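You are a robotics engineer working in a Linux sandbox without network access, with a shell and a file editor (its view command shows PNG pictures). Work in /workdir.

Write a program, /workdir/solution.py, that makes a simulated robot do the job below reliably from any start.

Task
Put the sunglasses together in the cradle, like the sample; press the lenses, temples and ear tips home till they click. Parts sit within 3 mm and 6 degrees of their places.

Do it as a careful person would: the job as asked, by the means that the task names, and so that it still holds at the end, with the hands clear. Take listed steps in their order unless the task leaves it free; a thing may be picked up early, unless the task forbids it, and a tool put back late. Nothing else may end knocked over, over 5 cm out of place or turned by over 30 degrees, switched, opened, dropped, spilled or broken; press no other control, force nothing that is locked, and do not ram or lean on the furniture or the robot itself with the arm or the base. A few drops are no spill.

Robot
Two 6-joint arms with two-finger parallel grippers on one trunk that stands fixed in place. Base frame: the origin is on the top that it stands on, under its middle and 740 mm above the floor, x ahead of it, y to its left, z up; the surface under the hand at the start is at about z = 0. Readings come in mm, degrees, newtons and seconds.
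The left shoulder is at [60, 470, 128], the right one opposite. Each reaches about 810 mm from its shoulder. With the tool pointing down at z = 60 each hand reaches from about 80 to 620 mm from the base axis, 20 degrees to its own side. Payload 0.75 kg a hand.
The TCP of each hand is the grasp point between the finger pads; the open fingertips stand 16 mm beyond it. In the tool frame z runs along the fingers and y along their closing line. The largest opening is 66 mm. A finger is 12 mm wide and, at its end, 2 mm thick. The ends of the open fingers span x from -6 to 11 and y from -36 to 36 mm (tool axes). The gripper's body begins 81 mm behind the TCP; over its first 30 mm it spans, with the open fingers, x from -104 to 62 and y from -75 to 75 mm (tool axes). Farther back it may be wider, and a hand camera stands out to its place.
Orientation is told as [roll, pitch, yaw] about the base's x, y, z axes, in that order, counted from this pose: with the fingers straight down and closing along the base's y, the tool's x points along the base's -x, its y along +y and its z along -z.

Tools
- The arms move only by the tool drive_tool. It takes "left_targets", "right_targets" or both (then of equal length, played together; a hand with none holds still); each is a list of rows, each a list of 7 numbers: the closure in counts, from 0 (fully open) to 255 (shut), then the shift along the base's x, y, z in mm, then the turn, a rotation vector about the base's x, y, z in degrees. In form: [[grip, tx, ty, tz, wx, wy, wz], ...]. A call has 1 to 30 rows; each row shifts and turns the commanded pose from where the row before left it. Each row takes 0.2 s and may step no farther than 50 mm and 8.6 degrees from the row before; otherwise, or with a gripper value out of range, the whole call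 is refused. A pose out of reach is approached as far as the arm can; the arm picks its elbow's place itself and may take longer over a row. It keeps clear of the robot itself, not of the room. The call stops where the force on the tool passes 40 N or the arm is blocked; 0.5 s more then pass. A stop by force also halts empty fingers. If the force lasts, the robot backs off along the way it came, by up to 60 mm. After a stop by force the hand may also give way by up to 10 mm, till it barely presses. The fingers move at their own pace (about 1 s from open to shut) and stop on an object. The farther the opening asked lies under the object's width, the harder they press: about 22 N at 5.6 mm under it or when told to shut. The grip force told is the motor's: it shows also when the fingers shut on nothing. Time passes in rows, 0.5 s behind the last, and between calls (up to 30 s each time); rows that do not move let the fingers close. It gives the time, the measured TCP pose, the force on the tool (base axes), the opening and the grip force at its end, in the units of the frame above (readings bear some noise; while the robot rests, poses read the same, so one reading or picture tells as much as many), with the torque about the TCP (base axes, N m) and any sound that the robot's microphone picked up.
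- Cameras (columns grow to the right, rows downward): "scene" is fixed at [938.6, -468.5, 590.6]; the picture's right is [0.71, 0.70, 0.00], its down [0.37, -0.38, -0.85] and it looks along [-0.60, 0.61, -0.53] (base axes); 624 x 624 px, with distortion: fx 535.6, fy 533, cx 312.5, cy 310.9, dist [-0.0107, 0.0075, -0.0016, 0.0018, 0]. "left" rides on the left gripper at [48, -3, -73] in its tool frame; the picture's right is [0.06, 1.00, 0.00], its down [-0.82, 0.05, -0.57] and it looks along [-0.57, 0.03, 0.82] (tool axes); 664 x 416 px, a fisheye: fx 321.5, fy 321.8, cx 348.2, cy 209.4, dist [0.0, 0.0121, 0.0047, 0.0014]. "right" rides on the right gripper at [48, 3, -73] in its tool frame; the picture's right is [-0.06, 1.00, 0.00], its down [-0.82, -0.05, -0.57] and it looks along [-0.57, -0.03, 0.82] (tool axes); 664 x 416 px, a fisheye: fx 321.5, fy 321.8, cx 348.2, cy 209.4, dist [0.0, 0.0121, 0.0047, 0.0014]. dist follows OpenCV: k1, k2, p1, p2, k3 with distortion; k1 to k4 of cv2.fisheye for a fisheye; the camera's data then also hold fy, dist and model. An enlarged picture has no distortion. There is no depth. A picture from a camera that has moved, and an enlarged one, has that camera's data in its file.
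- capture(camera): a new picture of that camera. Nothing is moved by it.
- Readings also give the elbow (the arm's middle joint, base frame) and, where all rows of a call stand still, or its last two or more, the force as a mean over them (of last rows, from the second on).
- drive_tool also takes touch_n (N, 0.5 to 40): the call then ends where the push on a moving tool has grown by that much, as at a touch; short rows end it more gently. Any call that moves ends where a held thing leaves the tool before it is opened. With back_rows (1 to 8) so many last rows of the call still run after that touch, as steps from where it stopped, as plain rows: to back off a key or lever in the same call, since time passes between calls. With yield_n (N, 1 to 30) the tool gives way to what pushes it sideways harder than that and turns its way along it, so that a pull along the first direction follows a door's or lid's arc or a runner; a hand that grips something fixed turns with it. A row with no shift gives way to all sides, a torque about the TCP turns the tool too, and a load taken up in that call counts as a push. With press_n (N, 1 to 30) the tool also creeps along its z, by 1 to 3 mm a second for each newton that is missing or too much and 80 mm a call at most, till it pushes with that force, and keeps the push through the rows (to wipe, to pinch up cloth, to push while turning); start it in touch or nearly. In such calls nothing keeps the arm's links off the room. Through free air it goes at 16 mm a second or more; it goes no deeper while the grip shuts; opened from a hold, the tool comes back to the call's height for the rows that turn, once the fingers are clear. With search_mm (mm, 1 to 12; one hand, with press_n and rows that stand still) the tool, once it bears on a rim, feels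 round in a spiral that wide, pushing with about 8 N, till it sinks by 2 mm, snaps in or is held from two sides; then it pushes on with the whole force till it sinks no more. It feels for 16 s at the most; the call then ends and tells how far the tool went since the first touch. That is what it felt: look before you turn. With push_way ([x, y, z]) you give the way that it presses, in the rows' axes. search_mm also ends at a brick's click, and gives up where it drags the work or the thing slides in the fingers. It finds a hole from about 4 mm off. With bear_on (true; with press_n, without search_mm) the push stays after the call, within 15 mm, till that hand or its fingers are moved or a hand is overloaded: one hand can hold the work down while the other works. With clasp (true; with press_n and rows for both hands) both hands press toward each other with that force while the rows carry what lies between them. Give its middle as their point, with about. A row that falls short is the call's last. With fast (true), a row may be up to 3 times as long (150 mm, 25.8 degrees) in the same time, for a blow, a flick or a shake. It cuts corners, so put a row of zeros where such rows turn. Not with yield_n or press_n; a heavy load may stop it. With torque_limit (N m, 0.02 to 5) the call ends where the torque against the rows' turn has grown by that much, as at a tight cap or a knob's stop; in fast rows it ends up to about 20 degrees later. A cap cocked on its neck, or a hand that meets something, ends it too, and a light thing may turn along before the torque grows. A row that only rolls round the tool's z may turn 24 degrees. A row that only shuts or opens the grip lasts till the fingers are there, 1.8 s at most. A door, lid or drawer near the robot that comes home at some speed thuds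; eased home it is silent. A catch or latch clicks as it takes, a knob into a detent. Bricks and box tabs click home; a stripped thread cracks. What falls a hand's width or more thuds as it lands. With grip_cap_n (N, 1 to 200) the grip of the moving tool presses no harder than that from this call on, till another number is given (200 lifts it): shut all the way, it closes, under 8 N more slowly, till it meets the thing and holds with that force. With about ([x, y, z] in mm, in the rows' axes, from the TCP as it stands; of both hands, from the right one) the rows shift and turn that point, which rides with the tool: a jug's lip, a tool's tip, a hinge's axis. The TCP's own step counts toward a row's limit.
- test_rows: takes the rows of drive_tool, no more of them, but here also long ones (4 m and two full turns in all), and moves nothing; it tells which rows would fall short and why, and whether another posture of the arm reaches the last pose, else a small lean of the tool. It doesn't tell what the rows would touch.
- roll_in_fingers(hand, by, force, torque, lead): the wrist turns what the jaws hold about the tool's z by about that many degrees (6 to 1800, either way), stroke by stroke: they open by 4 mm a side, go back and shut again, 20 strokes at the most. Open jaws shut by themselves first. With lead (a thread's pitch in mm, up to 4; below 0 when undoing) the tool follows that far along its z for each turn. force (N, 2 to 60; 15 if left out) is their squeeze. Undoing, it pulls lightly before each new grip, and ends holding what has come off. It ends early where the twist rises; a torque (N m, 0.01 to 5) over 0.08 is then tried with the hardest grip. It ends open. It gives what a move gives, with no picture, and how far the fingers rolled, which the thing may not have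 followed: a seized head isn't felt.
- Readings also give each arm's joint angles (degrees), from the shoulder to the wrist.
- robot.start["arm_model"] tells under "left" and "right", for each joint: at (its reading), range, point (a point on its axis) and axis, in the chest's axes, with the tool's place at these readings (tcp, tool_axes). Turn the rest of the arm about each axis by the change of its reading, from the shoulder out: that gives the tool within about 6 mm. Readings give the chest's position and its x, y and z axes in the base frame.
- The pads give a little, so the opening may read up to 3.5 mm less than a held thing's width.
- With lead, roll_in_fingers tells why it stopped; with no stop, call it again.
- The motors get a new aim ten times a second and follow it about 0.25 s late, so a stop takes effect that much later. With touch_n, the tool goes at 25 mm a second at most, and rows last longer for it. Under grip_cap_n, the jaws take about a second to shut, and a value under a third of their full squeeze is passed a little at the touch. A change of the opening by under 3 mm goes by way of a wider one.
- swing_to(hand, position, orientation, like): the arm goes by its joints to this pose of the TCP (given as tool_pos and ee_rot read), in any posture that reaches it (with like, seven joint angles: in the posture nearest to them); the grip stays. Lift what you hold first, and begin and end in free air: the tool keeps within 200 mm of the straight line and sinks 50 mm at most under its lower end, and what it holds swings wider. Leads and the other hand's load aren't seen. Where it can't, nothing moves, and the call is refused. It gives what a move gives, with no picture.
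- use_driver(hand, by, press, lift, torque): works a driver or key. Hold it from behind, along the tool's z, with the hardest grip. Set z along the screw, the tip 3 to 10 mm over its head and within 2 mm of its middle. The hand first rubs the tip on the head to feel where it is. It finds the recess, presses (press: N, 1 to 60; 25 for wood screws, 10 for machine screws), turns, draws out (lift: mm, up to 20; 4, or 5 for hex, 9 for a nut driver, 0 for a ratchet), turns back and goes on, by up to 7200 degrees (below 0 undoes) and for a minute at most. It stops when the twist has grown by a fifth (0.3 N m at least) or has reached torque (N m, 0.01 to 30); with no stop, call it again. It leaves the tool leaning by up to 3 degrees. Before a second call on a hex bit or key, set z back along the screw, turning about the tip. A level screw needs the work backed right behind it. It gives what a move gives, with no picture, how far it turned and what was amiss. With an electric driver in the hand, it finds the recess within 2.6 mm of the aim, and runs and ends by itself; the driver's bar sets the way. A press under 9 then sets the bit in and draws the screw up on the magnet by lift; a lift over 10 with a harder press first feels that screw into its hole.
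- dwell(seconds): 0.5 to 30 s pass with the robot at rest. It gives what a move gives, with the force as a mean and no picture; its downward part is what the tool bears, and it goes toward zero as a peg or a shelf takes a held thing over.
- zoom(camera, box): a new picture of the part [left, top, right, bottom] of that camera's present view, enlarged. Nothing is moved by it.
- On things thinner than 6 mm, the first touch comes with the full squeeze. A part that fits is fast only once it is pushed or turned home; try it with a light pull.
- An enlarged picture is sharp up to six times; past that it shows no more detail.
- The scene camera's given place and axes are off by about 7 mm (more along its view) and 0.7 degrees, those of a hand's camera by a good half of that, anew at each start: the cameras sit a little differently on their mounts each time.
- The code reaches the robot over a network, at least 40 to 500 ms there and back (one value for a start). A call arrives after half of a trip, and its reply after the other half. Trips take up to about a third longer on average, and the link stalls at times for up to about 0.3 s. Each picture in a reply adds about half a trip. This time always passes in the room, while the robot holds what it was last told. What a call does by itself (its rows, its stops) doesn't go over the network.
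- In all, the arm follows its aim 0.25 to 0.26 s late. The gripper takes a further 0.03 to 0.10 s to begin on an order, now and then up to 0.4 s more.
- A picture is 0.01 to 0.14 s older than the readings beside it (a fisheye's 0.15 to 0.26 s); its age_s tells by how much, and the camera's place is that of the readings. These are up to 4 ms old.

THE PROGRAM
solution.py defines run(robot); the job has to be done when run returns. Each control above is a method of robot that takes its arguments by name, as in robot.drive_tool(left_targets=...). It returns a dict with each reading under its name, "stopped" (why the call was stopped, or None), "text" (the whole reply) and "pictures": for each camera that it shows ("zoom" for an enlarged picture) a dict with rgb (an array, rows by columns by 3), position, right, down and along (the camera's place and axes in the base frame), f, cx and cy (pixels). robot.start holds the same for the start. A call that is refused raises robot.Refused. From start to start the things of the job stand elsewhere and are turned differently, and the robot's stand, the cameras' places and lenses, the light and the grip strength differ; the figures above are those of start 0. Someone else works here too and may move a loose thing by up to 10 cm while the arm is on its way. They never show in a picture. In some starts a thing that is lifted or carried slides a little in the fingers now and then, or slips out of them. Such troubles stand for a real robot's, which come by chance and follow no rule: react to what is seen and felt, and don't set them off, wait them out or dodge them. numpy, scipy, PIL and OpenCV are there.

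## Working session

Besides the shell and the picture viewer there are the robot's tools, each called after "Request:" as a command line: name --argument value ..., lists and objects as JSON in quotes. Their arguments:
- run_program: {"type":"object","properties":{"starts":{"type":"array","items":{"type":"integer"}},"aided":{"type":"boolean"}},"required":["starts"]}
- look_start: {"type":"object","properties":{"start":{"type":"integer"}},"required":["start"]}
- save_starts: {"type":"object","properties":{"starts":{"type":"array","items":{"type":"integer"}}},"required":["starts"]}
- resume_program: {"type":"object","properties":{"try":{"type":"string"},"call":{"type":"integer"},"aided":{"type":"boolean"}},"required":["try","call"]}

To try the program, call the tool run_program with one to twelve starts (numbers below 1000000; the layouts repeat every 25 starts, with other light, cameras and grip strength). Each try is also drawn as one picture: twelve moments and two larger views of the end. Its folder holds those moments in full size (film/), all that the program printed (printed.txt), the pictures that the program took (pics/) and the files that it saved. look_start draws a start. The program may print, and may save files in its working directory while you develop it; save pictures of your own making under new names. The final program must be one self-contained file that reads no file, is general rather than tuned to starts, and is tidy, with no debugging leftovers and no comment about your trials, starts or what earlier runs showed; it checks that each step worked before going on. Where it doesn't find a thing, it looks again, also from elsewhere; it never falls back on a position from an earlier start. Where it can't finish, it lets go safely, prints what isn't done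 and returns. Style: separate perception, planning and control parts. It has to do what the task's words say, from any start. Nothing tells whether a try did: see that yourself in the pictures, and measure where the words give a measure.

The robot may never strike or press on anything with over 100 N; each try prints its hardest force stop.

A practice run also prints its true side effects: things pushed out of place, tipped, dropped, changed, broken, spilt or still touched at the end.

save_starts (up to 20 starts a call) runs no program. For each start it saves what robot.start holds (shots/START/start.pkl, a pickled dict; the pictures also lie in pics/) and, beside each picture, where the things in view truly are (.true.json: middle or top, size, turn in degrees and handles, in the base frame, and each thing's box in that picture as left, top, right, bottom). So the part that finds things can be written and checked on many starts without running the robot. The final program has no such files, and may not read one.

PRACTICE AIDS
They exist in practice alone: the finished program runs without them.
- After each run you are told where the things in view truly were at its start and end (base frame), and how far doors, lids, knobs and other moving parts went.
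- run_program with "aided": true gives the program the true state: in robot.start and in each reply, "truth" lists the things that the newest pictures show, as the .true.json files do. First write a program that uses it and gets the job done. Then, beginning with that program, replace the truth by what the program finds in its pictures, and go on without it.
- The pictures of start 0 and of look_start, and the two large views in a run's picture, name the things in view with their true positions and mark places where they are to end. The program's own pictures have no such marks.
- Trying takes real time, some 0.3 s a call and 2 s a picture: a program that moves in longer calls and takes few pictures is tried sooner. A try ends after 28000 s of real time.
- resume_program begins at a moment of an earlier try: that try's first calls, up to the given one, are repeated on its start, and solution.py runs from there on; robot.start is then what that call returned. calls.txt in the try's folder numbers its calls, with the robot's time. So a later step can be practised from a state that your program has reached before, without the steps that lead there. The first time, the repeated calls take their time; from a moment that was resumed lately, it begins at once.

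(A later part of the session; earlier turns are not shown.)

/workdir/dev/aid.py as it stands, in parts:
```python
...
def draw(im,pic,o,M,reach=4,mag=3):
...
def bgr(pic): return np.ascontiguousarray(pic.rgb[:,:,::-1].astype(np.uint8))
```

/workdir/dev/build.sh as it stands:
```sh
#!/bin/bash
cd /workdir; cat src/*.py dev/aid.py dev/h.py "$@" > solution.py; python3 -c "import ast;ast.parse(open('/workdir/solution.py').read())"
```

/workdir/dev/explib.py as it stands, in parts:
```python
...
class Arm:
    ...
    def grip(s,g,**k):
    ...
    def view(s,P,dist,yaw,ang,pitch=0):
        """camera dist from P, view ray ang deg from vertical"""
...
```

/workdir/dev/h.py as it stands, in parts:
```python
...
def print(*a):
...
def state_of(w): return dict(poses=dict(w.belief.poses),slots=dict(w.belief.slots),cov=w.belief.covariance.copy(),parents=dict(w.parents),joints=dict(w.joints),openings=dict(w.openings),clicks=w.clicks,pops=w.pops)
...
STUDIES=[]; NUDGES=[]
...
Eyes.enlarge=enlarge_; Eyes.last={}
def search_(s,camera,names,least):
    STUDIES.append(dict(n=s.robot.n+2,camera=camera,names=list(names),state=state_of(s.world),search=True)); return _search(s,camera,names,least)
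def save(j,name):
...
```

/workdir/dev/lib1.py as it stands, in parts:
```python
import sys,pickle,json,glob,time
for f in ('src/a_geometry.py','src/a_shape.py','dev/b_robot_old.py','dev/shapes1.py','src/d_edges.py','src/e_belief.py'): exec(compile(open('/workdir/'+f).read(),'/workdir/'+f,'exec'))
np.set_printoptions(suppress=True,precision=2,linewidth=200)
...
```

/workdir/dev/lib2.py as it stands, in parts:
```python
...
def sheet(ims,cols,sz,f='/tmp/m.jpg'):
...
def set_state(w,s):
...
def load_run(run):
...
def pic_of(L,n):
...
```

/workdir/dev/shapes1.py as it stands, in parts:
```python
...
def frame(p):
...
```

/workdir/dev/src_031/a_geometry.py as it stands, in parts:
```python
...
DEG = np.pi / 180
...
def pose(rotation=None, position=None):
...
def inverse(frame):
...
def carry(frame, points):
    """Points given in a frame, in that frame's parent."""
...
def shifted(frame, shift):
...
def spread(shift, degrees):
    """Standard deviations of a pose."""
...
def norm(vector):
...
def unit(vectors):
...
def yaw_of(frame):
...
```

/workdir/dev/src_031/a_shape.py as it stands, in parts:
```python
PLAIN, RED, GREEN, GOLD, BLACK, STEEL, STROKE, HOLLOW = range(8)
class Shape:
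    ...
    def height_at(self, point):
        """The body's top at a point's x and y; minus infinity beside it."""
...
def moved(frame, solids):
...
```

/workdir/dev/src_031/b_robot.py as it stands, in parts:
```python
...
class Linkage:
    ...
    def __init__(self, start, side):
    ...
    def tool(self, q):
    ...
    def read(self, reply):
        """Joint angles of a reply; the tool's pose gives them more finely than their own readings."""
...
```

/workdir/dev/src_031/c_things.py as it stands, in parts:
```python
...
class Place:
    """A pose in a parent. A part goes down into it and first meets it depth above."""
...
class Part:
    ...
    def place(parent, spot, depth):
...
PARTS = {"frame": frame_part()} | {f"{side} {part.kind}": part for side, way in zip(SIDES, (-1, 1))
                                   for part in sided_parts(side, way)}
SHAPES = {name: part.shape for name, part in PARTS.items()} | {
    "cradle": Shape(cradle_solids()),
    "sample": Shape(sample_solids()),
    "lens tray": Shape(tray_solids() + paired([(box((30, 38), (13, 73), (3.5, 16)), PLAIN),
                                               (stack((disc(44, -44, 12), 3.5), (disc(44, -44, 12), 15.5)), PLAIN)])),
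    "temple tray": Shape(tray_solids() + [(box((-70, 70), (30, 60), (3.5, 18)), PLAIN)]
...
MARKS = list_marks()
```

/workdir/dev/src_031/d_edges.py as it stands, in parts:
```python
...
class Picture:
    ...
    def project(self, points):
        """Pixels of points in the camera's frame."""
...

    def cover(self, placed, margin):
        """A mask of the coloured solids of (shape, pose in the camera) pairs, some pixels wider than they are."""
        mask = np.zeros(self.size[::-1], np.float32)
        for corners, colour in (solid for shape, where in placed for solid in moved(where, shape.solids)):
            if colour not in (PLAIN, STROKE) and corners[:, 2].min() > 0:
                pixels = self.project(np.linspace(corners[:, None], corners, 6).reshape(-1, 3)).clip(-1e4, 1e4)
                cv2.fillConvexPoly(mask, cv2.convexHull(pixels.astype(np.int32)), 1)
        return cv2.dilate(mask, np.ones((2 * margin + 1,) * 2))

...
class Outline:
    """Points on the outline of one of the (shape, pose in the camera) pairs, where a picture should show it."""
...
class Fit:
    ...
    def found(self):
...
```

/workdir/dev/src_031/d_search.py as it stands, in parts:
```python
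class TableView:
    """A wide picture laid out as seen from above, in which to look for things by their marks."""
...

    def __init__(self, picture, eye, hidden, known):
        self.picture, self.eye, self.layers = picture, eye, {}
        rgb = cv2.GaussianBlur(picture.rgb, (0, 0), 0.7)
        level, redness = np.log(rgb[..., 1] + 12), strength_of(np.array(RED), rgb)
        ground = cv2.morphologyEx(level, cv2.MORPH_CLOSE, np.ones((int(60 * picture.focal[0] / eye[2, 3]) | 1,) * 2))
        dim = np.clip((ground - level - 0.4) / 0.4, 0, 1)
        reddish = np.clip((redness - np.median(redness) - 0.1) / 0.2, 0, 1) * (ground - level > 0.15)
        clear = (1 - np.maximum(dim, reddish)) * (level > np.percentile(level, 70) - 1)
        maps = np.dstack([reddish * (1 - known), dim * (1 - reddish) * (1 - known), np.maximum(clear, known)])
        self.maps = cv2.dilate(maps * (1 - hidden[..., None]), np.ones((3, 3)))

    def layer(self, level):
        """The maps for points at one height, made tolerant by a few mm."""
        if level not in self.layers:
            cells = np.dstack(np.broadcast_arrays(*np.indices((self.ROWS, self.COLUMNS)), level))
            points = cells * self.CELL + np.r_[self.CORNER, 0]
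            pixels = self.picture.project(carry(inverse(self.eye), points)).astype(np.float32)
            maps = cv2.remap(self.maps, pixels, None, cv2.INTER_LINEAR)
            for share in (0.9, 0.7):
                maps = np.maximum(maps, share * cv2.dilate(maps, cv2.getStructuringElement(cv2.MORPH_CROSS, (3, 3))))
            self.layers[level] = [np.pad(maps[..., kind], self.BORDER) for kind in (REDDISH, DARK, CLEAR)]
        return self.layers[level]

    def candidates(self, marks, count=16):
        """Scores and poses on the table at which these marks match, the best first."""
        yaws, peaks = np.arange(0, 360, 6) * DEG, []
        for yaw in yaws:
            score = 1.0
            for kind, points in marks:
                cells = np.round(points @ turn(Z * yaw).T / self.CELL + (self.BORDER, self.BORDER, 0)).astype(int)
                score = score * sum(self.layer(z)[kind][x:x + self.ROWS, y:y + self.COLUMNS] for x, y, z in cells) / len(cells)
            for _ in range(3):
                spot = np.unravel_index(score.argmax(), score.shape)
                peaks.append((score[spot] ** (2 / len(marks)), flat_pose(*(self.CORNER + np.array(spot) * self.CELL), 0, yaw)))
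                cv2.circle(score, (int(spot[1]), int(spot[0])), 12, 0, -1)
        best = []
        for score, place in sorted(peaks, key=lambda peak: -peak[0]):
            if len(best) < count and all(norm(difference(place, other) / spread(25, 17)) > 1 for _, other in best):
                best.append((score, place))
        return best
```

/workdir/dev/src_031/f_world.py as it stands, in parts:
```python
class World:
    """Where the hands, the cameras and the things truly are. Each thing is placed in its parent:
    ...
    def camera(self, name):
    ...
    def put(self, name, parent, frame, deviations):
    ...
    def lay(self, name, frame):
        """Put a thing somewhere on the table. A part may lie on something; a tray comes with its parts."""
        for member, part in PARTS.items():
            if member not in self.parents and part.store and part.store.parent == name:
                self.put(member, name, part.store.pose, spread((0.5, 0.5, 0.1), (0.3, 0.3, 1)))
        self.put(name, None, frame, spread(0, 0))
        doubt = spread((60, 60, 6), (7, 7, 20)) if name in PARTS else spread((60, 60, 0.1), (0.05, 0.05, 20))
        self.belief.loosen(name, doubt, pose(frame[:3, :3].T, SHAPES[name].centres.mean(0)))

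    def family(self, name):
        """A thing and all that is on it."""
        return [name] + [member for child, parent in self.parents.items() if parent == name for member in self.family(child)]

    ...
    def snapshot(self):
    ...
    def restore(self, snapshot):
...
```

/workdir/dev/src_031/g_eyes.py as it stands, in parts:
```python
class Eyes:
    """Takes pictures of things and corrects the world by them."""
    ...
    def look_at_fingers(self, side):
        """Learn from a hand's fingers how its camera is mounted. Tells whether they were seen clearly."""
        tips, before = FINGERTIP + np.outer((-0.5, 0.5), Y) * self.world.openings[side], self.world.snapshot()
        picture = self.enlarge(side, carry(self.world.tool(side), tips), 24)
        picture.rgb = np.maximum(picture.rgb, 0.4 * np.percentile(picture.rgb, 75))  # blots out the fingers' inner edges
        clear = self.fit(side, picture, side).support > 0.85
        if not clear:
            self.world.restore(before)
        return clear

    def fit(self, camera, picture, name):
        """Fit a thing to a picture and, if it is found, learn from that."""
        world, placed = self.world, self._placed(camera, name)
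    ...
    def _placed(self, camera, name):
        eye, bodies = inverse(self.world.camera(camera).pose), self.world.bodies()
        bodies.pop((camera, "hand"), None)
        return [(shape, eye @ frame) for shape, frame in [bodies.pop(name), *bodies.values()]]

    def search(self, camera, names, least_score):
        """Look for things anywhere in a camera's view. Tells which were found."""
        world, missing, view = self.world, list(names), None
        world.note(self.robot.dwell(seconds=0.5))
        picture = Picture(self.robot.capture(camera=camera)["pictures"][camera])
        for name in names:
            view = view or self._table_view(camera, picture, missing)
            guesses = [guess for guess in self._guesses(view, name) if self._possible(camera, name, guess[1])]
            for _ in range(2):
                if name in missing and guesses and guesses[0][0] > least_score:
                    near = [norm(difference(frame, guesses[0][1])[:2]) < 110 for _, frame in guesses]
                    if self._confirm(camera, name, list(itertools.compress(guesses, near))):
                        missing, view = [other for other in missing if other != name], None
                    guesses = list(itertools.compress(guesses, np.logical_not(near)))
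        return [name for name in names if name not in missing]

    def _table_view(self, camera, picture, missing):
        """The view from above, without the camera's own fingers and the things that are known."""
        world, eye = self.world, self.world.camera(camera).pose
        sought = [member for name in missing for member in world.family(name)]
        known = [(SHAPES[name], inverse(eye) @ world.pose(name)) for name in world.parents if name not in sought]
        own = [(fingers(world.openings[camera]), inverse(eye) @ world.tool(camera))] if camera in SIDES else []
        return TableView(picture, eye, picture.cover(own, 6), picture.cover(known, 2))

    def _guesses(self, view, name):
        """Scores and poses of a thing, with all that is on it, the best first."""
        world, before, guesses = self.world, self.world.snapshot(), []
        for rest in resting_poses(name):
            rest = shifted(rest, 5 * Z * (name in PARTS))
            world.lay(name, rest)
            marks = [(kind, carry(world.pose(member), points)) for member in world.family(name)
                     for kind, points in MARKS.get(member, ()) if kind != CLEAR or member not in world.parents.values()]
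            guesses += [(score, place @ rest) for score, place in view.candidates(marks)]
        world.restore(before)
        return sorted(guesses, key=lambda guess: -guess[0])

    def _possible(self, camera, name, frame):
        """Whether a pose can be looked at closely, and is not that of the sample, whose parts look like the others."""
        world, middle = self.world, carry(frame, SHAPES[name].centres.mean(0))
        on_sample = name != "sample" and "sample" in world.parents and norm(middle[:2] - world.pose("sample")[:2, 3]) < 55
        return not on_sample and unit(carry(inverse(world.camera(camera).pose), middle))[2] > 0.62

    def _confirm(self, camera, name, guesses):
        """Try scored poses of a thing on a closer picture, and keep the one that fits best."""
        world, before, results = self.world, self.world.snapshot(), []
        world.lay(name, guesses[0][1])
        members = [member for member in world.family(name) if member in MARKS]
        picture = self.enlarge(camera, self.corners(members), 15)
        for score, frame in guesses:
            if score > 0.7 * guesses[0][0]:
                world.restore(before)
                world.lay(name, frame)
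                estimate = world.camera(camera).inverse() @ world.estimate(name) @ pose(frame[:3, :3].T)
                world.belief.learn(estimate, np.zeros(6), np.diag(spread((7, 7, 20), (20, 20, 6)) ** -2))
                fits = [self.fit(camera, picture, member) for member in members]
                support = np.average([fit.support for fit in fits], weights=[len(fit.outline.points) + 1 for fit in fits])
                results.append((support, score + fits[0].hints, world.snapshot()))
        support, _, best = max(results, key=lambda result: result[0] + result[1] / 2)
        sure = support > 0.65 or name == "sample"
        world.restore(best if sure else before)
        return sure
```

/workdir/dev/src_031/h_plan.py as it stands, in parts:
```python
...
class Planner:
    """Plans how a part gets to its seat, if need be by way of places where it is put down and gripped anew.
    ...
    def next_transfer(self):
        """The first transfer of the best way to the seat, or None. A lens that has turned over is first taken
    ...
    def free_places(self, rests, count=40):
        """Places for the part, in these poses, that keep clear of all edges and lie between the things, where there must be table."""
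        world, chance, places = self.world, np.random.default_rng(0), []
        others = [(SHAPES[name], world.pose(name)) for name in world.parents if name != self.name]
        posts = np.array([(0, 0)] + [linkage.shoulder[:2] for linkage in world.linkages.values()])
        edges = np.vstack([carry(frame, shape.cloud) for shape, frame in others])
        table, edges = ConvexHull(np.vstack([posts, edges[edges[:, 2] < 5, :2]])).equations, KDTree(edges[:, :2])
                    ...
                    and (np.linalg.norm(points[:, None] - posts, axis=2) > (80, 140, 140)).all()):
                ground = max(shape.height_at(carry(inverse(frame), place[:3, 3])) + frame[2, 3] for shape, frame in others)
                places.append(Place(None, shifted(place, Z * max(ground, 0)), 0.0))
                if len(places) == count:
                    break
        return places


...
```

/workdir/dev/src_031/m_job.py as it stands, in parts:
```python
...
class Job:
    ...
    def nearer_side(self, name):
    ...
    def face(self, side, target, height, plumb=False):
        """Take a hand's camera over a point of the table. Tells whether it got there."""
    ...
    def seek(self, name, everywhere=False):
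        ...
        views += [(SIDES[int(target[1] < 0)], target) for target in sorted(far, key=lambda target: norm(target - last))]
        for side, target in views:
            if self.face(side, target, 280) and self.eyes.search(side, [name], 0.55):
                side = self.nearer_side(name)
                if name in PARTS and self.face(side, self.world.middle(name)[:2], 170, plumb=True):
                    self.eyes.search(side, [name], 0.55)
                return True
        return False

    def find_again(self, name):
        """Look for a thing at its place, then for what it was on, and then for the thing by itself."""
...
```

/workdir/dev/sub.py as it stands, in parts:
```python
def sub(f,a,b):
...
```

```bash
cd /workdir && cat > /tmp/e.py <<'EOF'
exec(open('/workdir/dev/sub.py').read())
# colour-wise masks
sub('src/d_edges.py','''    def cover(self, placed, margin):
        """A mask of the coloured solids of (shape, pose in the camera) pairs, some pixels wider than they are."""
        mask = np.zeros(self.size[::-1], np.float32)
        for corners, colour in (solid for shape, where in placed for solid in moved(where, shape.solids)):
            if colour not in (PLAIN, STROKE) and corners[:, 2].min() > 0:''','''    def cover(self, placed, margin, colours=(RED, GREEN, GOLD, BLACK, STEEL, HOLLOW)):
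        """A mask of the solids of these colours in (shape, pose in the camera) pairs, some pixels wider than they are."""
        mask = np.zeros(self.size[::-1], np.float32)
        for corners, colour in (solid for shape, where in placed for solid in moved(where, shape.solids)):
            if colour in colours and corners[:, 2].min() > 0:''')
sub('src/d_search.py','''    def __init__(self, picture, eye, hidden, known):
''','''    def __init__(self, picture, eye, hidden, known, alike):
        """The masks tell what is hidden, where known things are, and where these may be mistaken for what is sought."""
''')
sub('src/d_search.py','reddish * (1 - known), dim * (1 - reddish) * (1 - known)','reddish * (1 - alike), dim * (1 - reddish) * (1 - alike)')
sub('src/d_search.py','''    def layer(self, level):
        """The maps for points at one height, made tolerant by a few mm."""
        if level not in self.layers:
            cells = np.dstack(np.broadcast_arrays(*np.indices((self.ROWS, self.COLUMNS)), level))
            points = cells * self.CELL + np.r_[self.CORNER, 0]
            pixels = self.picture.project(carry(inverse(self.eye), points)).astype(np.float32)
''','''    def points(self, level):
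        return np.dstack(np.broadcast_arrays(*np.indices((self.ROWS, self.COLUMNS)), level)) * self.CELL + np.r_[self.CORNER, 0]

    def layer(self, level):
        """The maps for points at one height, made tolerant by a few mm."""
        if level not in self.layers:
            pixels = self.picture.project(carry(inverse(self.eye), self.points(level))).astype(np.float32)
''')
sub('src/d_search.py','''    def candidates(self, marks, count=16):
        """Scores and poses on the table at which these marks match, the best first."""
        yaws, peaks = np.arange(0, 360, 6) * DEG, []
        for yaw in yaws:
            score = 1.0
''','''    def zone(self, within, beyond):
        """The cells that can be looked at closely, within some circles and beyond others."""
        points = self.points(0)
        zone = unit(carry(inverse(self.eye), points))[..., 2] > 0.62
        for number, (middle, radius) in enumerate(within + beyond):
            zone &= (np.linalg.norm(points[..., :2] - middle[:2], axis=2) < radius) == (number < len(within))
        return zone

    def candidates(self, marks, zone, count=16):
        """Scores and poses in a zone at which these marks match, the best first."""
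        yaws, peaks = np.arange(0, 360, 6) * DEG, []
        for yaw in yaws:
            score = zone
''')
sub('src/g_eyes.py','''        bodies.pop((camera, "hand"), None)
''','''        bodies.pop((camera, "hand"), None)
        if name in PARTS and self.world.parents[name] is None:
            # A loose part's height is not known well enough to tell that what it lies on hides it.
            bodies = {key: body for key, body in bodies.items() if key not in ("cradle", "lens tray", "temple tray")}
''')
sub('src/g_eyes.py','''    def search(self, camera, names, least_score):
        """Look for things anywhere in a camera's view. Tells which were found."""''','''    def search(self, camera, names, least_score, *within):
        """Look for things anywhere in a camera's view, or within a circle. Tells which were found."""''')
sub('src/g_eyes.py','''            guesses = [guess for guess in self._guesses(view, name) if self._possible(camera, name, guess[1])]
''','''            beyond = [(np.zeros(2), 50)] + [(linkage.shoulder, 100) for linkage in world.linkages.values()]
            if name != "sample" and "sample" in world.parents:
                beyond.append((world.pose("sample")[:2, 3], 55))
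            guesses = self._guesses(view, name, view.zone(list(within), beyond))
''')
sub('src/g_eyes.py','''        return TableView(picture, eye, picture.cover(own, 6), picture.cover(known, 2))

    def _guesses(self, view, name):''','''        colours = {colour for name in sought for colour in SHAPES[name].colours} - {PLAIN, STROKE}
        masks = picture.cover(own, 6), picture.cover(known, 2)
        return TableView(picture, eye, *masks, picture.cover(known, 2, colours) if set(sought) <= set(PARTS) else masks[1])

    def _guesses(self, view, name, zone):''')
sub('src/g_eyes.py','view.candidates(marks)]','view.candidates(marks, zone)]')
s=open('/workdir/src/g_eyes.py').read()
a=s.index('    def _possible('); b=s.index('    def _confirm(')
open('/workdir/src/g_eyes.py','w').write(s[:a]+s[b:])
sub('src/g_eyes.py','''        world.restore(before)
        return sorted(guesses, key=lambda guess: -guess[0])
''','''        world.restore(before)
        if name in PARTS:
            guesses = [(score, world.raised(name, frame, view.eye[:3, 3])) for score, frame in guesses]
        return sorted(guesses, key=lambda guess: -guess[0])
''')
sub('src/f_world.py','''    def family(self, name):''','''    def ground(self, points, without):
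        """The height under each point of the table, or of a low thing on it."""
        heights = np.array([[SHAPES[name].height_at(point) + self.pose(name)[2, 3] for point in carry(inverse(self.pose(name)), points)]
                            for name in self.parents if name not in self.family(without) and self.pose(name)[2, 2] > 0.9]).reshape(-1, len(points))
        return heights.max(0, initial=0, where=heights < 40)

    def raised(self, name, frame, eye):
        """A pose on the table, moved toward an eye till the thing lies on top of what is there."""
        points = carry(frame, MARKS[name][0][1])
        ray, height = (eye - points.mean(0)) / eye[2], 0.0
        for _ in range(2):
            heights = self.ground(points + height * ray, name)
            height = (heights.max() + heights.mean()) / 2
        return shifted(frame, max(height - 4, 0) * ray)

    def family(self, name):''')
sub('src/h_plan.py','''                ground = max(shape.height_at(carry(inverse(frame), place[:3, 3])) + frame[2, 3] for shape, frame in others)
                places.append(Place(None, shifted(place, Z * max(ground, 0)), 0.0))
''','''                places.append(Place(None, shifted(place, Z * world.ground(place[None, :3, 3], self.name)), 0.0))
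''')
sub('src/h_plan.py','''        others = [(SHAPES[name], world.pose(name)) for name in world.parents if name != self.name]
''','')
sub('src/h_plan.py','''np.vstack([carry(frame, shape.cloud) for shape, frame in others])''','''np.vstack([carry(world.pose(name), SHAPES[name].cloud) for name in world.parents if name != self.name])''')
sub('src/m_job.py','''        for side, target in views:
            if self.face(side, target, 280) and self.eyes.search(side, [name], 0.55):
                side = self.nearer_side(name)
                if name in PARTS and self.face(side, self.world.middle(name)[:2], 170, plumb=True):
                    self.eyes.search(side, [name], 0.55)
                return True
        return False
''','''        for side, target in views:
            before = self.world.snapshot()
            if self.face(side, target, 280) and self.eyes.search(side, [name], 0.55, (target, 200)):
                side, spot = self.nearer_side(name), self.world.middle(name)
                if name not in PARTS or not self.face(side, spot, 170, plumb=True) or self.eyes.search(side, [name], 0.5, (spot, 50)):
                    return True
                self.world.restore(before)
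        return False
''')
sub('dev/h.py','''def search_(s,camera,names,least):
    STUDIES.append(dict(n=s.robot.n+2,camera=camera,names=list(names),state=state_of(s.world),search=True)); return _search(s,camera,names,least)''','''def search_(s,camera,names,least,*within):
    STUDIES.append(dict(n=s.robot.n+2,camera=camera,names=list(names),state=state_of(s.world),search=True,within=within)); return _search(s,camera,names,least,*within)''')
EOF
python3 /tmp/e.py; cat src/b_robot.py | head -40; grep -n "def unit" -A3 src/a_geometry.py; grep -n "def carry" -A3 src/a_geometry.py
```

```text
# ======================================================================================
# Models: the robot.
# ======================================================================================

SIDES = ("left", "right")
OTHER_SIDE = {"left": "right", "right": "left"}
UPPER_ARM = np.array([59.55, 0.0, 300.0])
FOREARM, HAND_LENGTH = 300.0, 199.7
TOOL_DOWN = np.diag([-1.0, 1.0, -1.0])
FULL_OPENING = 66.0
HAND_CAMERA = np.array([48.0, 0.0, -73.0])
CAMERA_SLANT = 26.0  # degrees between the fingers and the camera's line of sight to their tips
FINGERTIP, FINGERTIP_HALF_WIDTH = np.array([3.5, 0.0, 16.15]), 5.0
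HAND_BODY = Shape([(corners, PLAIN) for corners in (
    box((-26, 26), (-75, 75), (-112, -81)), box((-32, 32), (-38, 38), (-215, -112)),
    box((-104, -26), (-26, 26), (-138, -81)), box((26, 64), (-15, 15), (-100, -66)))])
FOREARM_BODY = Shape([(box((-FOREARM, 20), (-35, 35), (-25, 25)), PLAIN)])
MAST_BALLS = np.array([(-0.3 * max(z - 70, 0), 0, z, np.interp(z, (55, 110), (55, 26))) for z in range(15, 640, 20)])


@functools.cache
def fingers(opening):
    tip = [(-1.5, -0.13, 16.0), (8.4, -0.02, 16.37), (-1.5, 1.7, 15.8), (8.4, 1.7, 16.17)]
    root = [(-21.8, 5.6, -40), (22, 5.6, -40), (-12, 28.9, -40), (18.56, 28.9, -40)]
    wedge, foot = np.array(tip + root), np.vstack([root, box((-26, 26), (5, 33), (-50, -81))])
    return Shape([((corners + Y * opening / 2) * (1, way, 1), colour)
                  for corners, colour in ((wedge, BLACK), (foot, PLAIN)) for way in (1, -1)])


JAWS = Shape([(fingers(FULL_OPENING).points[:16], PLAIN)])


class Linkage:
    """Kinematics of one arm as its readings tell them. Its six joints turn about z, y, y, x, y and x."""

    AXES = np.array([Z, Y, Y, X, Y, X])
    STRAIGHT_AHEAD = np.array([0, 0, np.pi / 2, 0, 0, 0])
    LINKS = [pose(), pose(None, UPPER_ARM), pose(None, X * FOREARM), pose(), pose(),
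             pose(turn(Y * np.pi / 2), X * HAND_LENGTH)]

93:def unit(vectors):
94-    return vectors / np.maximum(np.linalg.norm(vectors, axis=-1, keepdims=True), 1e-12)
95-
96-
51:def carry(frame, points):
52-    """Points given in a frame, in that frame's parent."""
53-    return np.asarray(points, float) @ frame[:3, :3].T + frame[:3, 3]
54-
```

```bash
cd /workdir && cat > dev/t10.py <<'EOF'
exec(open('/workdir/dev/lib2.py').read())
ims=[]
for a in sys.argv[1:]:
    run,n,name=a.split(':'); n=int(n); L=load_run(run); w=World(L['start'])
    S=[s for s in L['studies'] if s.get('search') and s['n']<n][-1]; set_state(w,S['state']); cam=S['camera']
    f,p=L['P'][S['n']]; pic=pic_of(L,n)
    class R:
        start=L['start']
        def dwell(seconds): return None
        def capture(camera): return dict(pictures={camera:dict(p,rgb=cv2.imread(f)[:,:,::-1])})
    w.note=lambda r:None
    e=Eyes(R,w); e.enlarge=lambda *a:pic; t0=time.time(); sup=[]; f0=e.fit; c0=e._confirm
    eye=w.camera(cam).pose; ray=eye[:3,:3]@np.r_[(pic.size/2-pic.centre)/pic.focal,1]; spot=eye[:3,3]-ray*(eye[2,3]-10)/ray[2]
    def fit(c,p,m): f=f0(c,p,m); F=w.pose(m); sup.append((round(float(f.support),2),round(yaw_of(F)/DEG),round(F[2,3]))); return f
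    def conf(c,n_,G): print('   guess',round(G[0][0],2),carry(G[0][1],SHAPES[n_].centres.mean(0)).round(),len(G)); return c0(c,n_,G)
    e.fit=fit; e._confirm=conf; ok=e.search(cam,[name],0.5,(spot,60)); print(a,ok,sorted(sup)[::-1][:6],w.pose(name)[:3,3].round(),w.pose(name)[:3,2].round(2),w.middle(name).round(),f'{time.time()-t0:.1f}s')
    pl=e._placed(cam,name); ims.append(draw(bgr(pic),pic,Outline(pic,pl),pl[0][1]))
    if ok and os.environ.get('PLAN'):
        t0=time.time(); o=Planner(w,name).next_transfer(); print('   plan',o and (o.side,o.grip.width,round(np.arcsin(-o.grip.tool[2,0])/DEG),round(o.cost,1),o.goal.parent,o.goal.pose[:3,3].round()),f'{time.time()-t0:.1f}s')
sheet(ims,4,380)
EOF
python3 dev/t10.py "031_start134:216:right temple" "031_start134:221:right temple" "031_start134:226:right temple" "031_start134:231:right temple" "031_start134:327:right temple" "031_start134:332:right temple" "031_start134:368:right temple" "031_start128:386:right ear tip"
```

```text
   guess 0.95 [ 135. -280.   20.] 30
031_start134:216:right temple ['right temple'] [(1.0, -52, 20), (1.0, -67, 20), (1.0, -82, 19), (1.0, -98, 24), (1.0, -108, 25), (0.87, -96, 22)] [ 115. -320.   20.] [0.31 0.95 0.05] [ 128. -281.   21.] 3.3s
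   guess 0.96 [ 122. -284.   22.] 26
031_start134:221:right temple ['right temple'] [(1.0, -129, 29), (0.99, -128, 27), (0.98, 26, 27), (0.98, -143, 24), (0.81, -62, 19), (0.8, -59, 19)] [ 116. -318.   27.] [ 0.31  0.94 -0.17] [ 129. -279.   20.] 2.1s
   guess 0.95 [ 125. -277.   23.] 28
031_start134:226:right temple ['right temple'] [(1.0, -8, 24), (1.0, -8, 24), (1.0, -150, 27), (0.99, -141, 30), (0.99, -149, 29), (0.99, -153, 25)] [ 115. -319.   24.] [ 0.32  0.95 -0.03] [ 128. -280.   23.] 2.0s
   guess 0.96 [ 123. -284.   22.] 28
031_start134:231:right temple ['right temple'] [(1.0, -122, 27), (0.99, -131, 28), (0.81, -61, 19), (0.59, -97, 30), (0.56, 165, 25), (0.55, 127, 22)] [ 115. -318.   28.] [ 0.31  0.93 -0.18] [ 128. -280.   21.] 2.2s
   guess 0.96 [ 132. -251.   23.] 26
031_start134:327:right temple ['right temple'] [(1.0, 4, 30), (1.0, -5, 27), (1.0, -149, 27), (0.98, 3, 29), (0.98, -132, 27), (0.58, 71, 20)] [ 118. -305.   29.] [ 0.33  0.94 -0.04] [ 131. -266.   27.] 2.0s
   guess 0.98 [ 126. -269.   22.] 28
031_start134:332:right temple ['right temple'] [(1.0, 21, 27), (1.0, -142, 25), (0.82, -59, 19), (0.71, -130, 27), (0.54, 151, 23), (0.54, 51, 21)] [ 119. -303.   25.] [ 0.31  0.94 -0.13] [ 132. -264.   20.] 2.2s
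   guess 0.98 [ 133. -250.   23.] 28
031_start134:368:right temple ['right temple'] [(0.99, 28, 29), (0.99, -104, 27), (0.99, -116, 32), (0.99, -122, 29), (0.98, 23, 28), (0.54, 48, 21)] [ 119. -306.   29.] [ 0.27  0.96 -0.05] [ 130. -266.   26.] 2.0s
   guess 1.0 [220.  -8.  26.] 32
031_start128:386:right ear tip [] [(0.47, 180, 26), (0.47, -162, 25), (0.36, -90, 26), (0.35, 36, 26), (0.34, 72, 25), (0.34, 24, 25)] [ 59. 369.   5.] [ 0.99 -0.07  0.07] [ 93. 363.   8.] 4.0s
```

View /tmp/m.jpg

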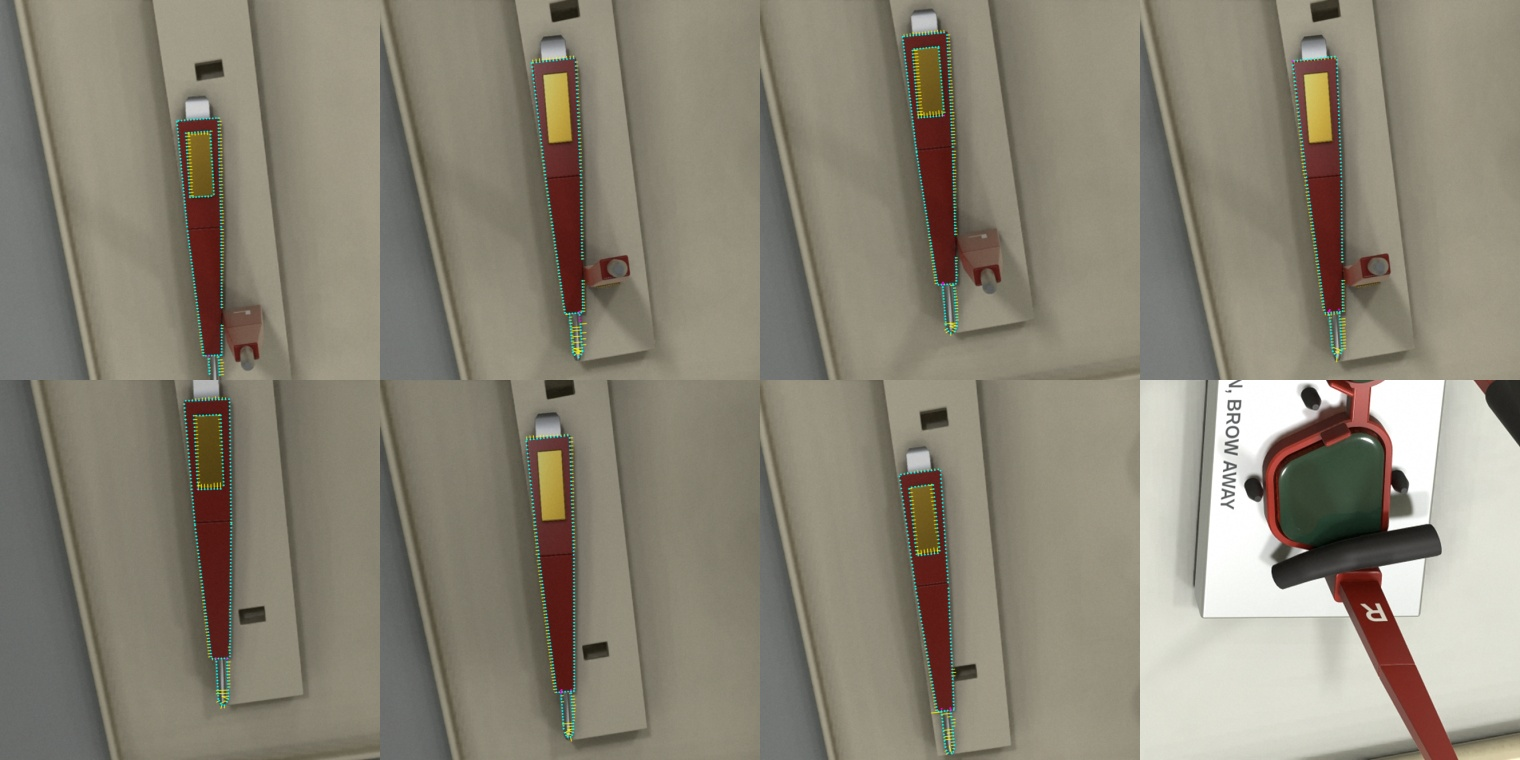

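```bash
cd /workdir && sed -e 's/sup.append((round(float(f.support),2),round(yaw_of(F)\/DEG),round(F\[2,3\])))/sup.append((round(float(f.support),2),round(float(F[2,0]),1),round(F[2,3]),round(float(f.hints),2))); FS.append((f.support+(F[2,0]>0),f))/; s/^ims=\[\]/ims=[]/; s/sup=\[\];/sup=[]; FS=[];/; s/pl=e._placed(cam,name); ims.append(draw(bgr(pic),pic,Outline(pic,pl),pl\[0\]\[1\]))/f=max(FS,key=lambda x:x[0])[1]; ims.append(draw(bgr(pic),pic,f.outline,nudged(f.guess,f.twist)))/; s/sheet(ims,4,380)/sheet(ims,2,700)/' dev/t10.py > dev/t10b.py; python3 dev/t10b.py "031_start134:221:right temple" "031_start134:332:right temple"
```

```text
   guess 0.96 [ 122. -284.   22.] 26
031_start134:221:right temple ['right temple'] [(1.0, -1.0, 29, 0.1), (0.99, -1.0, 27, 0.08), (0.98, 1.0, 27, 0.27), (0.98, -1.0, 24, 0.11), (0.81, 1.0, 19, 0.33), (0.8, 1.0, 19, 0.3)] [ 116. -318.   27.] [ 0.31  0.94 -0.17] [ 129. -279.   20.] 2.0s
   guess 0.98 [ 126. -269.   22.] 28
031_start134:332:right temple ['right temple'] [(1.0, 1.0, 27, 0.27), (1.0, -1.0, 25, 0.13), (0.82, 1.0, 19, 0.28), (0.71, -1.0, 27, 0.12), (0.54, 1.0, 23, -0.32), (0.54, 1.0, 21, -0.32)] [ 119. -303.   25.] [ 0.31  0.94 -0.13] [ 132. -264.   20.] 2.3s
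```

View /tmp/m.jpg

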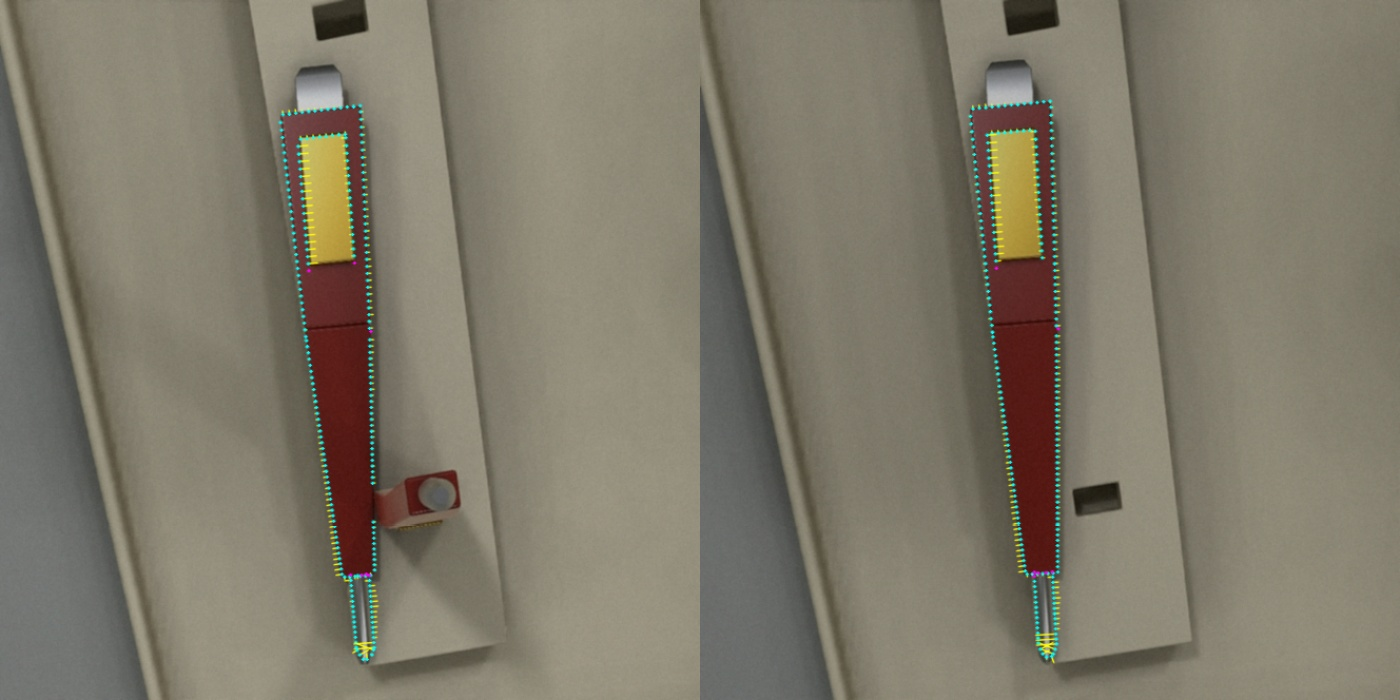

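```bash
cd /workdir && cat > /tmp/e.py <<'EOF'
exec(open('/workdir/dev/sub.py').read())
sub('src/g_eyes.py','results.append((support, score + fits[0].hints, world.snapshot()))','results.append((support, fits[0].hints if name in PARTS else score / 2, world.snapshot()))')
sub('src/g_eyes.py','result[0] + result[1] / 2)','result[0] + result[1])')
sub('src/f_world.py','''        self.put(name, None, frame, spread(0, 0))
''','''        self.put(name, None, frame, spread(0, (0, 0, 30 * name.endswith("ear tip"))))
''')
EOF
python3 /tmp/e.py; PLAN=1 python3 dev/t10.py "031_start134:221:right temple" "031_start134:231:right temple"  "031_start134:332:right temple" "031_start128:386:right ear tip"; for r in 129 137; do grep -E "confirm (left|right)" runs/031_start$r/log.txt | cut -c1-120; done; grep -E "confirm (left|right) temple" runs/031_start128/log.txt | cut -c1-120
```

```text
   guess 0.96 [ 122. -284.   22.] 26
031_start134:221:right temple ['right temple'] [(1.0, -129, 29), (0.99, -128, 27), (0.98, 26, 27), (0.98, -143, 24), (0.81, -62, 19), (0.8, -59, 19)] [ 116. -317.   27.] [ 0.31  0.94 -0.11] [ 129. -279.   23.] 2.0s
   plan ('right', 12.8, 90, np.float64(10.7), None, array([130.,  84.,   4.])) 1.0s
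   guess 0.96 [ 123. -284.   22.] 28
031_start134:231:right temple ['right temple'] [(1.0, -122, 27), (0.99, -131, 28), (0.81, -61, 19), (0.59, -97, 30), (0.56, 165, 25), (0.55, 127, 22)] [ 115. -319.   19.] [0.31 0.94 0.11] [ 128. -280.   23.] 2.4s
   plan ('right', 12.8, 90, np.float64(10.2), None, array([130.,  84.,   4.])) 1.0s
   guess 0.98 [ 126. -269.   22.] 28
031_start134:332:right temple ['right temple'] [(1.0, 21, 27), (1.0, -142, 25), (0.82, -59, 19), (0.71, -130, 27), (0.54, 151, 23), (0.54, 51, 21)] [ 118. -303.   27.] [ 0.32  0.94 -0.11] [ 132. -264.   23.] 2.5s
   plan ('left', 10.8, -40, np.float64(8.6), 'frame', array([68., 11.,  6.])) 1.0s
   guess 1.0 [220.  -8.  26.] 32
031_start128:386:right ear tip [] [(0.44, 180, 26), (0.44, -162, 25), (0.43, 54, 25), (0.43, -66, 26), (0.38, 24, 25), (0.38, -84, 26)] [ 59. 369.   5.] [ 0.99 -0.07  0.07] [ 93. 363.   8.] 4.4s
  [213] l confirm right temple True score 0.91 0.98 0.95 0.93 0.91 0.90 12 [409. 291.  11.] -85 89
  [218] l confirm right temple True score 0.96 1.00 1.00 0.92 0.89 0.59 12 [409. 291.  11.] 118 96
  [241] l confirm left temple True score 0.89 0.95 0.92 0.80 0.79 0.79 8 [376.  -1.   1.] -148 87
  [248] r confirm left temple True score 0.94 0.99 0.93 0.87 0.86 0.85 12 [388.  12.  14.] -71 97
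```

```bash
cd /workdir && cat > /tmp/e.py <<'EOF'
exec(open('/workdir/dev/sub.py').read())
sub('src/d_search.py','''        maps = np.dstack(''','''        alike = np.maximum(alike, known * (redness < np.median(redness) - 0.12))
        maps = np.dstack(''')
EOF
python3 /tmp/e.py; PLAN=1 python3 dev/t10.py "031_start128:386:right ear tip" "031_start129:213:right temple" "031_start129:218:right temple" "031_start137:241:left temple" "031_start137:248:left temple";  grep -E "confirm (left|right|frame)" runs/02[678]*/log.txt | grep -v "\[[0-9][0-9]\]" | cut -c6-120 | head -40
```

```text
   guess 1.0 [219. -24.  25.] 32
031_start128:386:right ear tip [] [(0.47, -174, 26), (0.43, 168, 26), (0.43, 42, 25), (0.39, 36, 25), (0.38, 24, 25), (0.35, -114, 26)] [ 59. 369.   5.] [ 0.99 -0.07  0.07] [ 93. 363.   8.] 4.0s
   guess 0.93 [425. 231.   9.] 28
031_start129:213:right temple ['right temple'] [(0.96, 122, 12), (0.91, 159, 9), (0.91, -101, 9), (0.9, 78, 6), (0.89, 106, 0), (0.87, -63, 17)] [408. 290.  12.] [ 0.3  -0.95 -0.09] [421. 251.   8.] 1.5s
   plan ('left', 11.866666666666667, 55, np.float64(5.3), 'frame', array([68., 11.,  6.])) 0.9s
   guess 0.96 [425. 246.   9.] 28
   guess 0.58 [406. 284.  18.] 4
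031_start129:218:right temple [] [(0.62, -12, 14), (0.58, 124, 15), (0.56, 13, 9), (0.54, 157, 11), (0.54, 7, 10), (0.54, -78, 13)] [409. 291.  11.] [ 0.25 -0.97  0.02] [419. 251.  12.] 2.7s
   guess 0.89 [424. -27.  14.] 26
031_start137:241:left temple ['left temple'] [(0.97, -70, 27), (0.87, -124, 8), (0.78, -116, 11), (0.75, -73, 7), (0.71, -83, 10), (0.67, -152, 16)] [384.   4.  27.] [ 0.76 -0.58 -0.29] [415. -20.  15.] 1.3s
   plan ('right', 11.866666666666667, 65, np.float64(6.1), 'frame', array([-68.,  11.,   6.])) 0.8s
   guess 0.94 [425. -31.  13.] 30
031_start137:248:left temple ['left temple'] [(0.97, 164, 4), (0.95, -79, 20), (0.87, -170, 23), (0.79, 12, 9), (0.72, 151, 14), (0.71, -71, 4)] [386.   9.  20.] [ 0.73 -0.67 -0.16] [416. -18.  13.] 2.3s
   plan ('right', 12.8, 55, np.float64(5.4), 'frame', array([-68.,  11.,   6.])) 0.8s
027_start102/log.txt:  [114] r confirm frame True score 1.00 0.98 0.18 [ -34. -261.   13.] -157 2
027_start102/log.txt:  [210] r confirm right lens True score 1.00 0.91 0.88 0.31 0.28 0.39 0.26 [ 106. -254.    7.]
027_start102/log.txt:  [224] r confirm right lens True score 1.00 0.98 0.35 0.30 0.26 0.99 0.39 [ 107. -252.    9.]
027_start120/log.txt:  [159] r confirm right lens True score 1.00 0.41 0.69 0.26 0.21 0.28 0.67 [ 163. -101.    9.]
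027_start120/log.txt:  [170] r confirm right lens True score 1.00 0.49 0.19 0.31 0.40 0.76 0.23 [ 164. -101.    1.]
027_start120/log.txt:  [404] l confirm left temple True score 0.94 0.95 0.77 0.44 0.49 [ 63. 183.  20.] -91 102
027_start120/log.txt:  [412] l confirm left temple True score 0.97 0.48 0.49 0.85 0.92 0.16 0.98 0.49 0.52 [ 63. 18
027_start120/log.txt:  [420] l confirm left temple True score 0.97 0.89 0.98 0.48 0.51 0.39 0.40 0.13 0.17 [ 63. 18
027_start122/log.txt:  [162] r confirm right lens True score 1.00 0.95 0.34 0.22 0.22 0.21 0.23 [ 109. -290.    5.]
027_start122/log.txt:  [321] r confirm left ear tip True score 1.00 0.60 0.47 0.48 0.66 0.63 0.59 [501. 588.  10.] 
027_start122/log.txt:  [361] l confirm left ear tip False score 0.87 0.28 0.30 0.19 0.33 0.14 [248. 211.  10.] 114 
027_start122/log.txt:  [369] l confirm left ear tip False score 0.78 0.11 0.28 0.25 0.28 0.43 [219. -13.  10.] -18 
027_start122/log.txt:  [374] l confirm left ear tip False score 1.00 0.31 0.39 0.38 0.48 0.40 0.20 0.20 0.23 0.34 0
027_start122/log.txt:  [379] l confirm left ear tip True score 0.82 0.32 0.73 [-163.   29.   12.] -96 80
027_start122/log.txt:  [387] l confirm left ear tip False score 0.89 0.34 0.33 0.29 0.33 [-159. -602.   10.] -30 90
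027_start122/log.txt:  [392] l confirm left ear tip False score 1.00 0.28 0.30 0.14 0.42 0.41 0.20 0.23 0.31 0.37 0
027_start122/log.txt:  [397] l confirm left ear tip False score 0.91 0.33 0.41 0.17 0.31 0.23 0.28 0.22 0.16 0.12 0
027_start122/log.txt:  [402] l confirm left ear tip False score 0.90 0.26 0.33 0.25 0.16 0.25 0.26 0.27 0.00 0.40 0
027_start122/log.txt:  [407] l confirm left ear tip False score 0.87 0.17 0.26 0.18 0.12 0.23 0.08 0.39 0.22 [ -51.
027_start122/log.txt:  [409] l confirm left ear tip False score 0.82 0.29 0.32 0.23 [ 1. 18. 10.] 36 90
027_start122/log.txt:  [415] r confirm left ear tip False score 1.00 0.33 0.24 0.31 0.17 0.23 0.34 0.31 [352. 295. 
027_start122/log.txt:  [420] r confirm left ear tip True score 0.95 0.23 0.39 0.14 0.62 0.72 0.26 [177. -73.  24.] 
027_start122/log.txt:  [444] r confirm left ear tip False score 1.00 0.14 0.24 0.21 0.18 0.10 0.29 0.26 0.28 0.15 [
027_start122/log.txt:  [446] r confirm left ear tip False score 0.98 0.18 [303. 326.  10.] -126 90
027_start122/log.txt:  [451] r confirm left ear tip False score 1.00 0.32 0.14 0.14 0.22 0.30 0.16 0.21 [445. 373. 
027_start122/log.txt:  [453] r confirm left ear tip False score 1.00 0.54 0.57 0.16 [372. 577.  10.] 18 90
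027_start122/log.txt:  [458] r confirm left ear tip False score 1.00 0.62 0.58 0.53 0.62 0.55 0.55 0.55 0.58 0.59 0
027_start122/log.txt:  [460] r confirm left ear tip False score 1.00 0.21 0.61 [348. 522.  10.] -120 90
027_start122/log.txt:  [466] l confirm left ear tip False score 1.00 0.38 0.38 0.35 0.38 [  56. -370.   10.] 12 90
027_start122/log.txt:  [468] l confirm left ear tip False score 1.00 0.33 0.51 0.37 0.31 0.41 0.45 0.27 0.25 [ 407.
027_start122/log.txt:  [473] l confirm left ear tip False score 1.00 0.37 0.39 0.39 0.43 0.20 0.19 0.28 0.47 [ 441.
027_start122/log.txt:  [475] l confirm left ear tip False score 1.00 0.50 [-37. -28.  10.] -84 90
027_start122/log.txt:  [480] l confirm left ear tip False score 1.00 0.39 0.41 0.45 0.37 [ 112. -370.   10.] -12 90
027_start122/log.txt:  [482] l confirm left ear tip False score 0.99 0.37 0.32 0.29 0.29 [ 481. -586.   10.] -12 90
027_start122/log.txt:  [487] l confirm left ear tip False score 1.00 0.33 0.42 0.44 0.41 [ 370. -576.   10.] 0 90
027_start122/log.txt:  [489] l confirm left ear tip False score 1.00 0.22 0.36 0.45 0.38 0.29 0.39 0.19 0.26 [  32.
027_start122/log.txt:  [494] l confirm left ear tip False score 1.00 0.28 0.42 0.40 0.10 [  45. -377.   10.] 18 90
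027_start122/log.txt:  [496] l confirm left ear tip False score 1.00 0.45 0.34 0.39 0.34 0.24 0.41 0.39 0.29 [ 437.
027_start122/log.txt:  [502] r confirm left ear tip False score 1.00 0.13 0.13 0.23 0.09 [530. 437.  10.] 42 90
027_start122/log.txt:  [504] r confirm left ear tip True score 1.00 0.48 0.58 0.55 0.70 0.71 0.26 0.46 [457. 580.  
```

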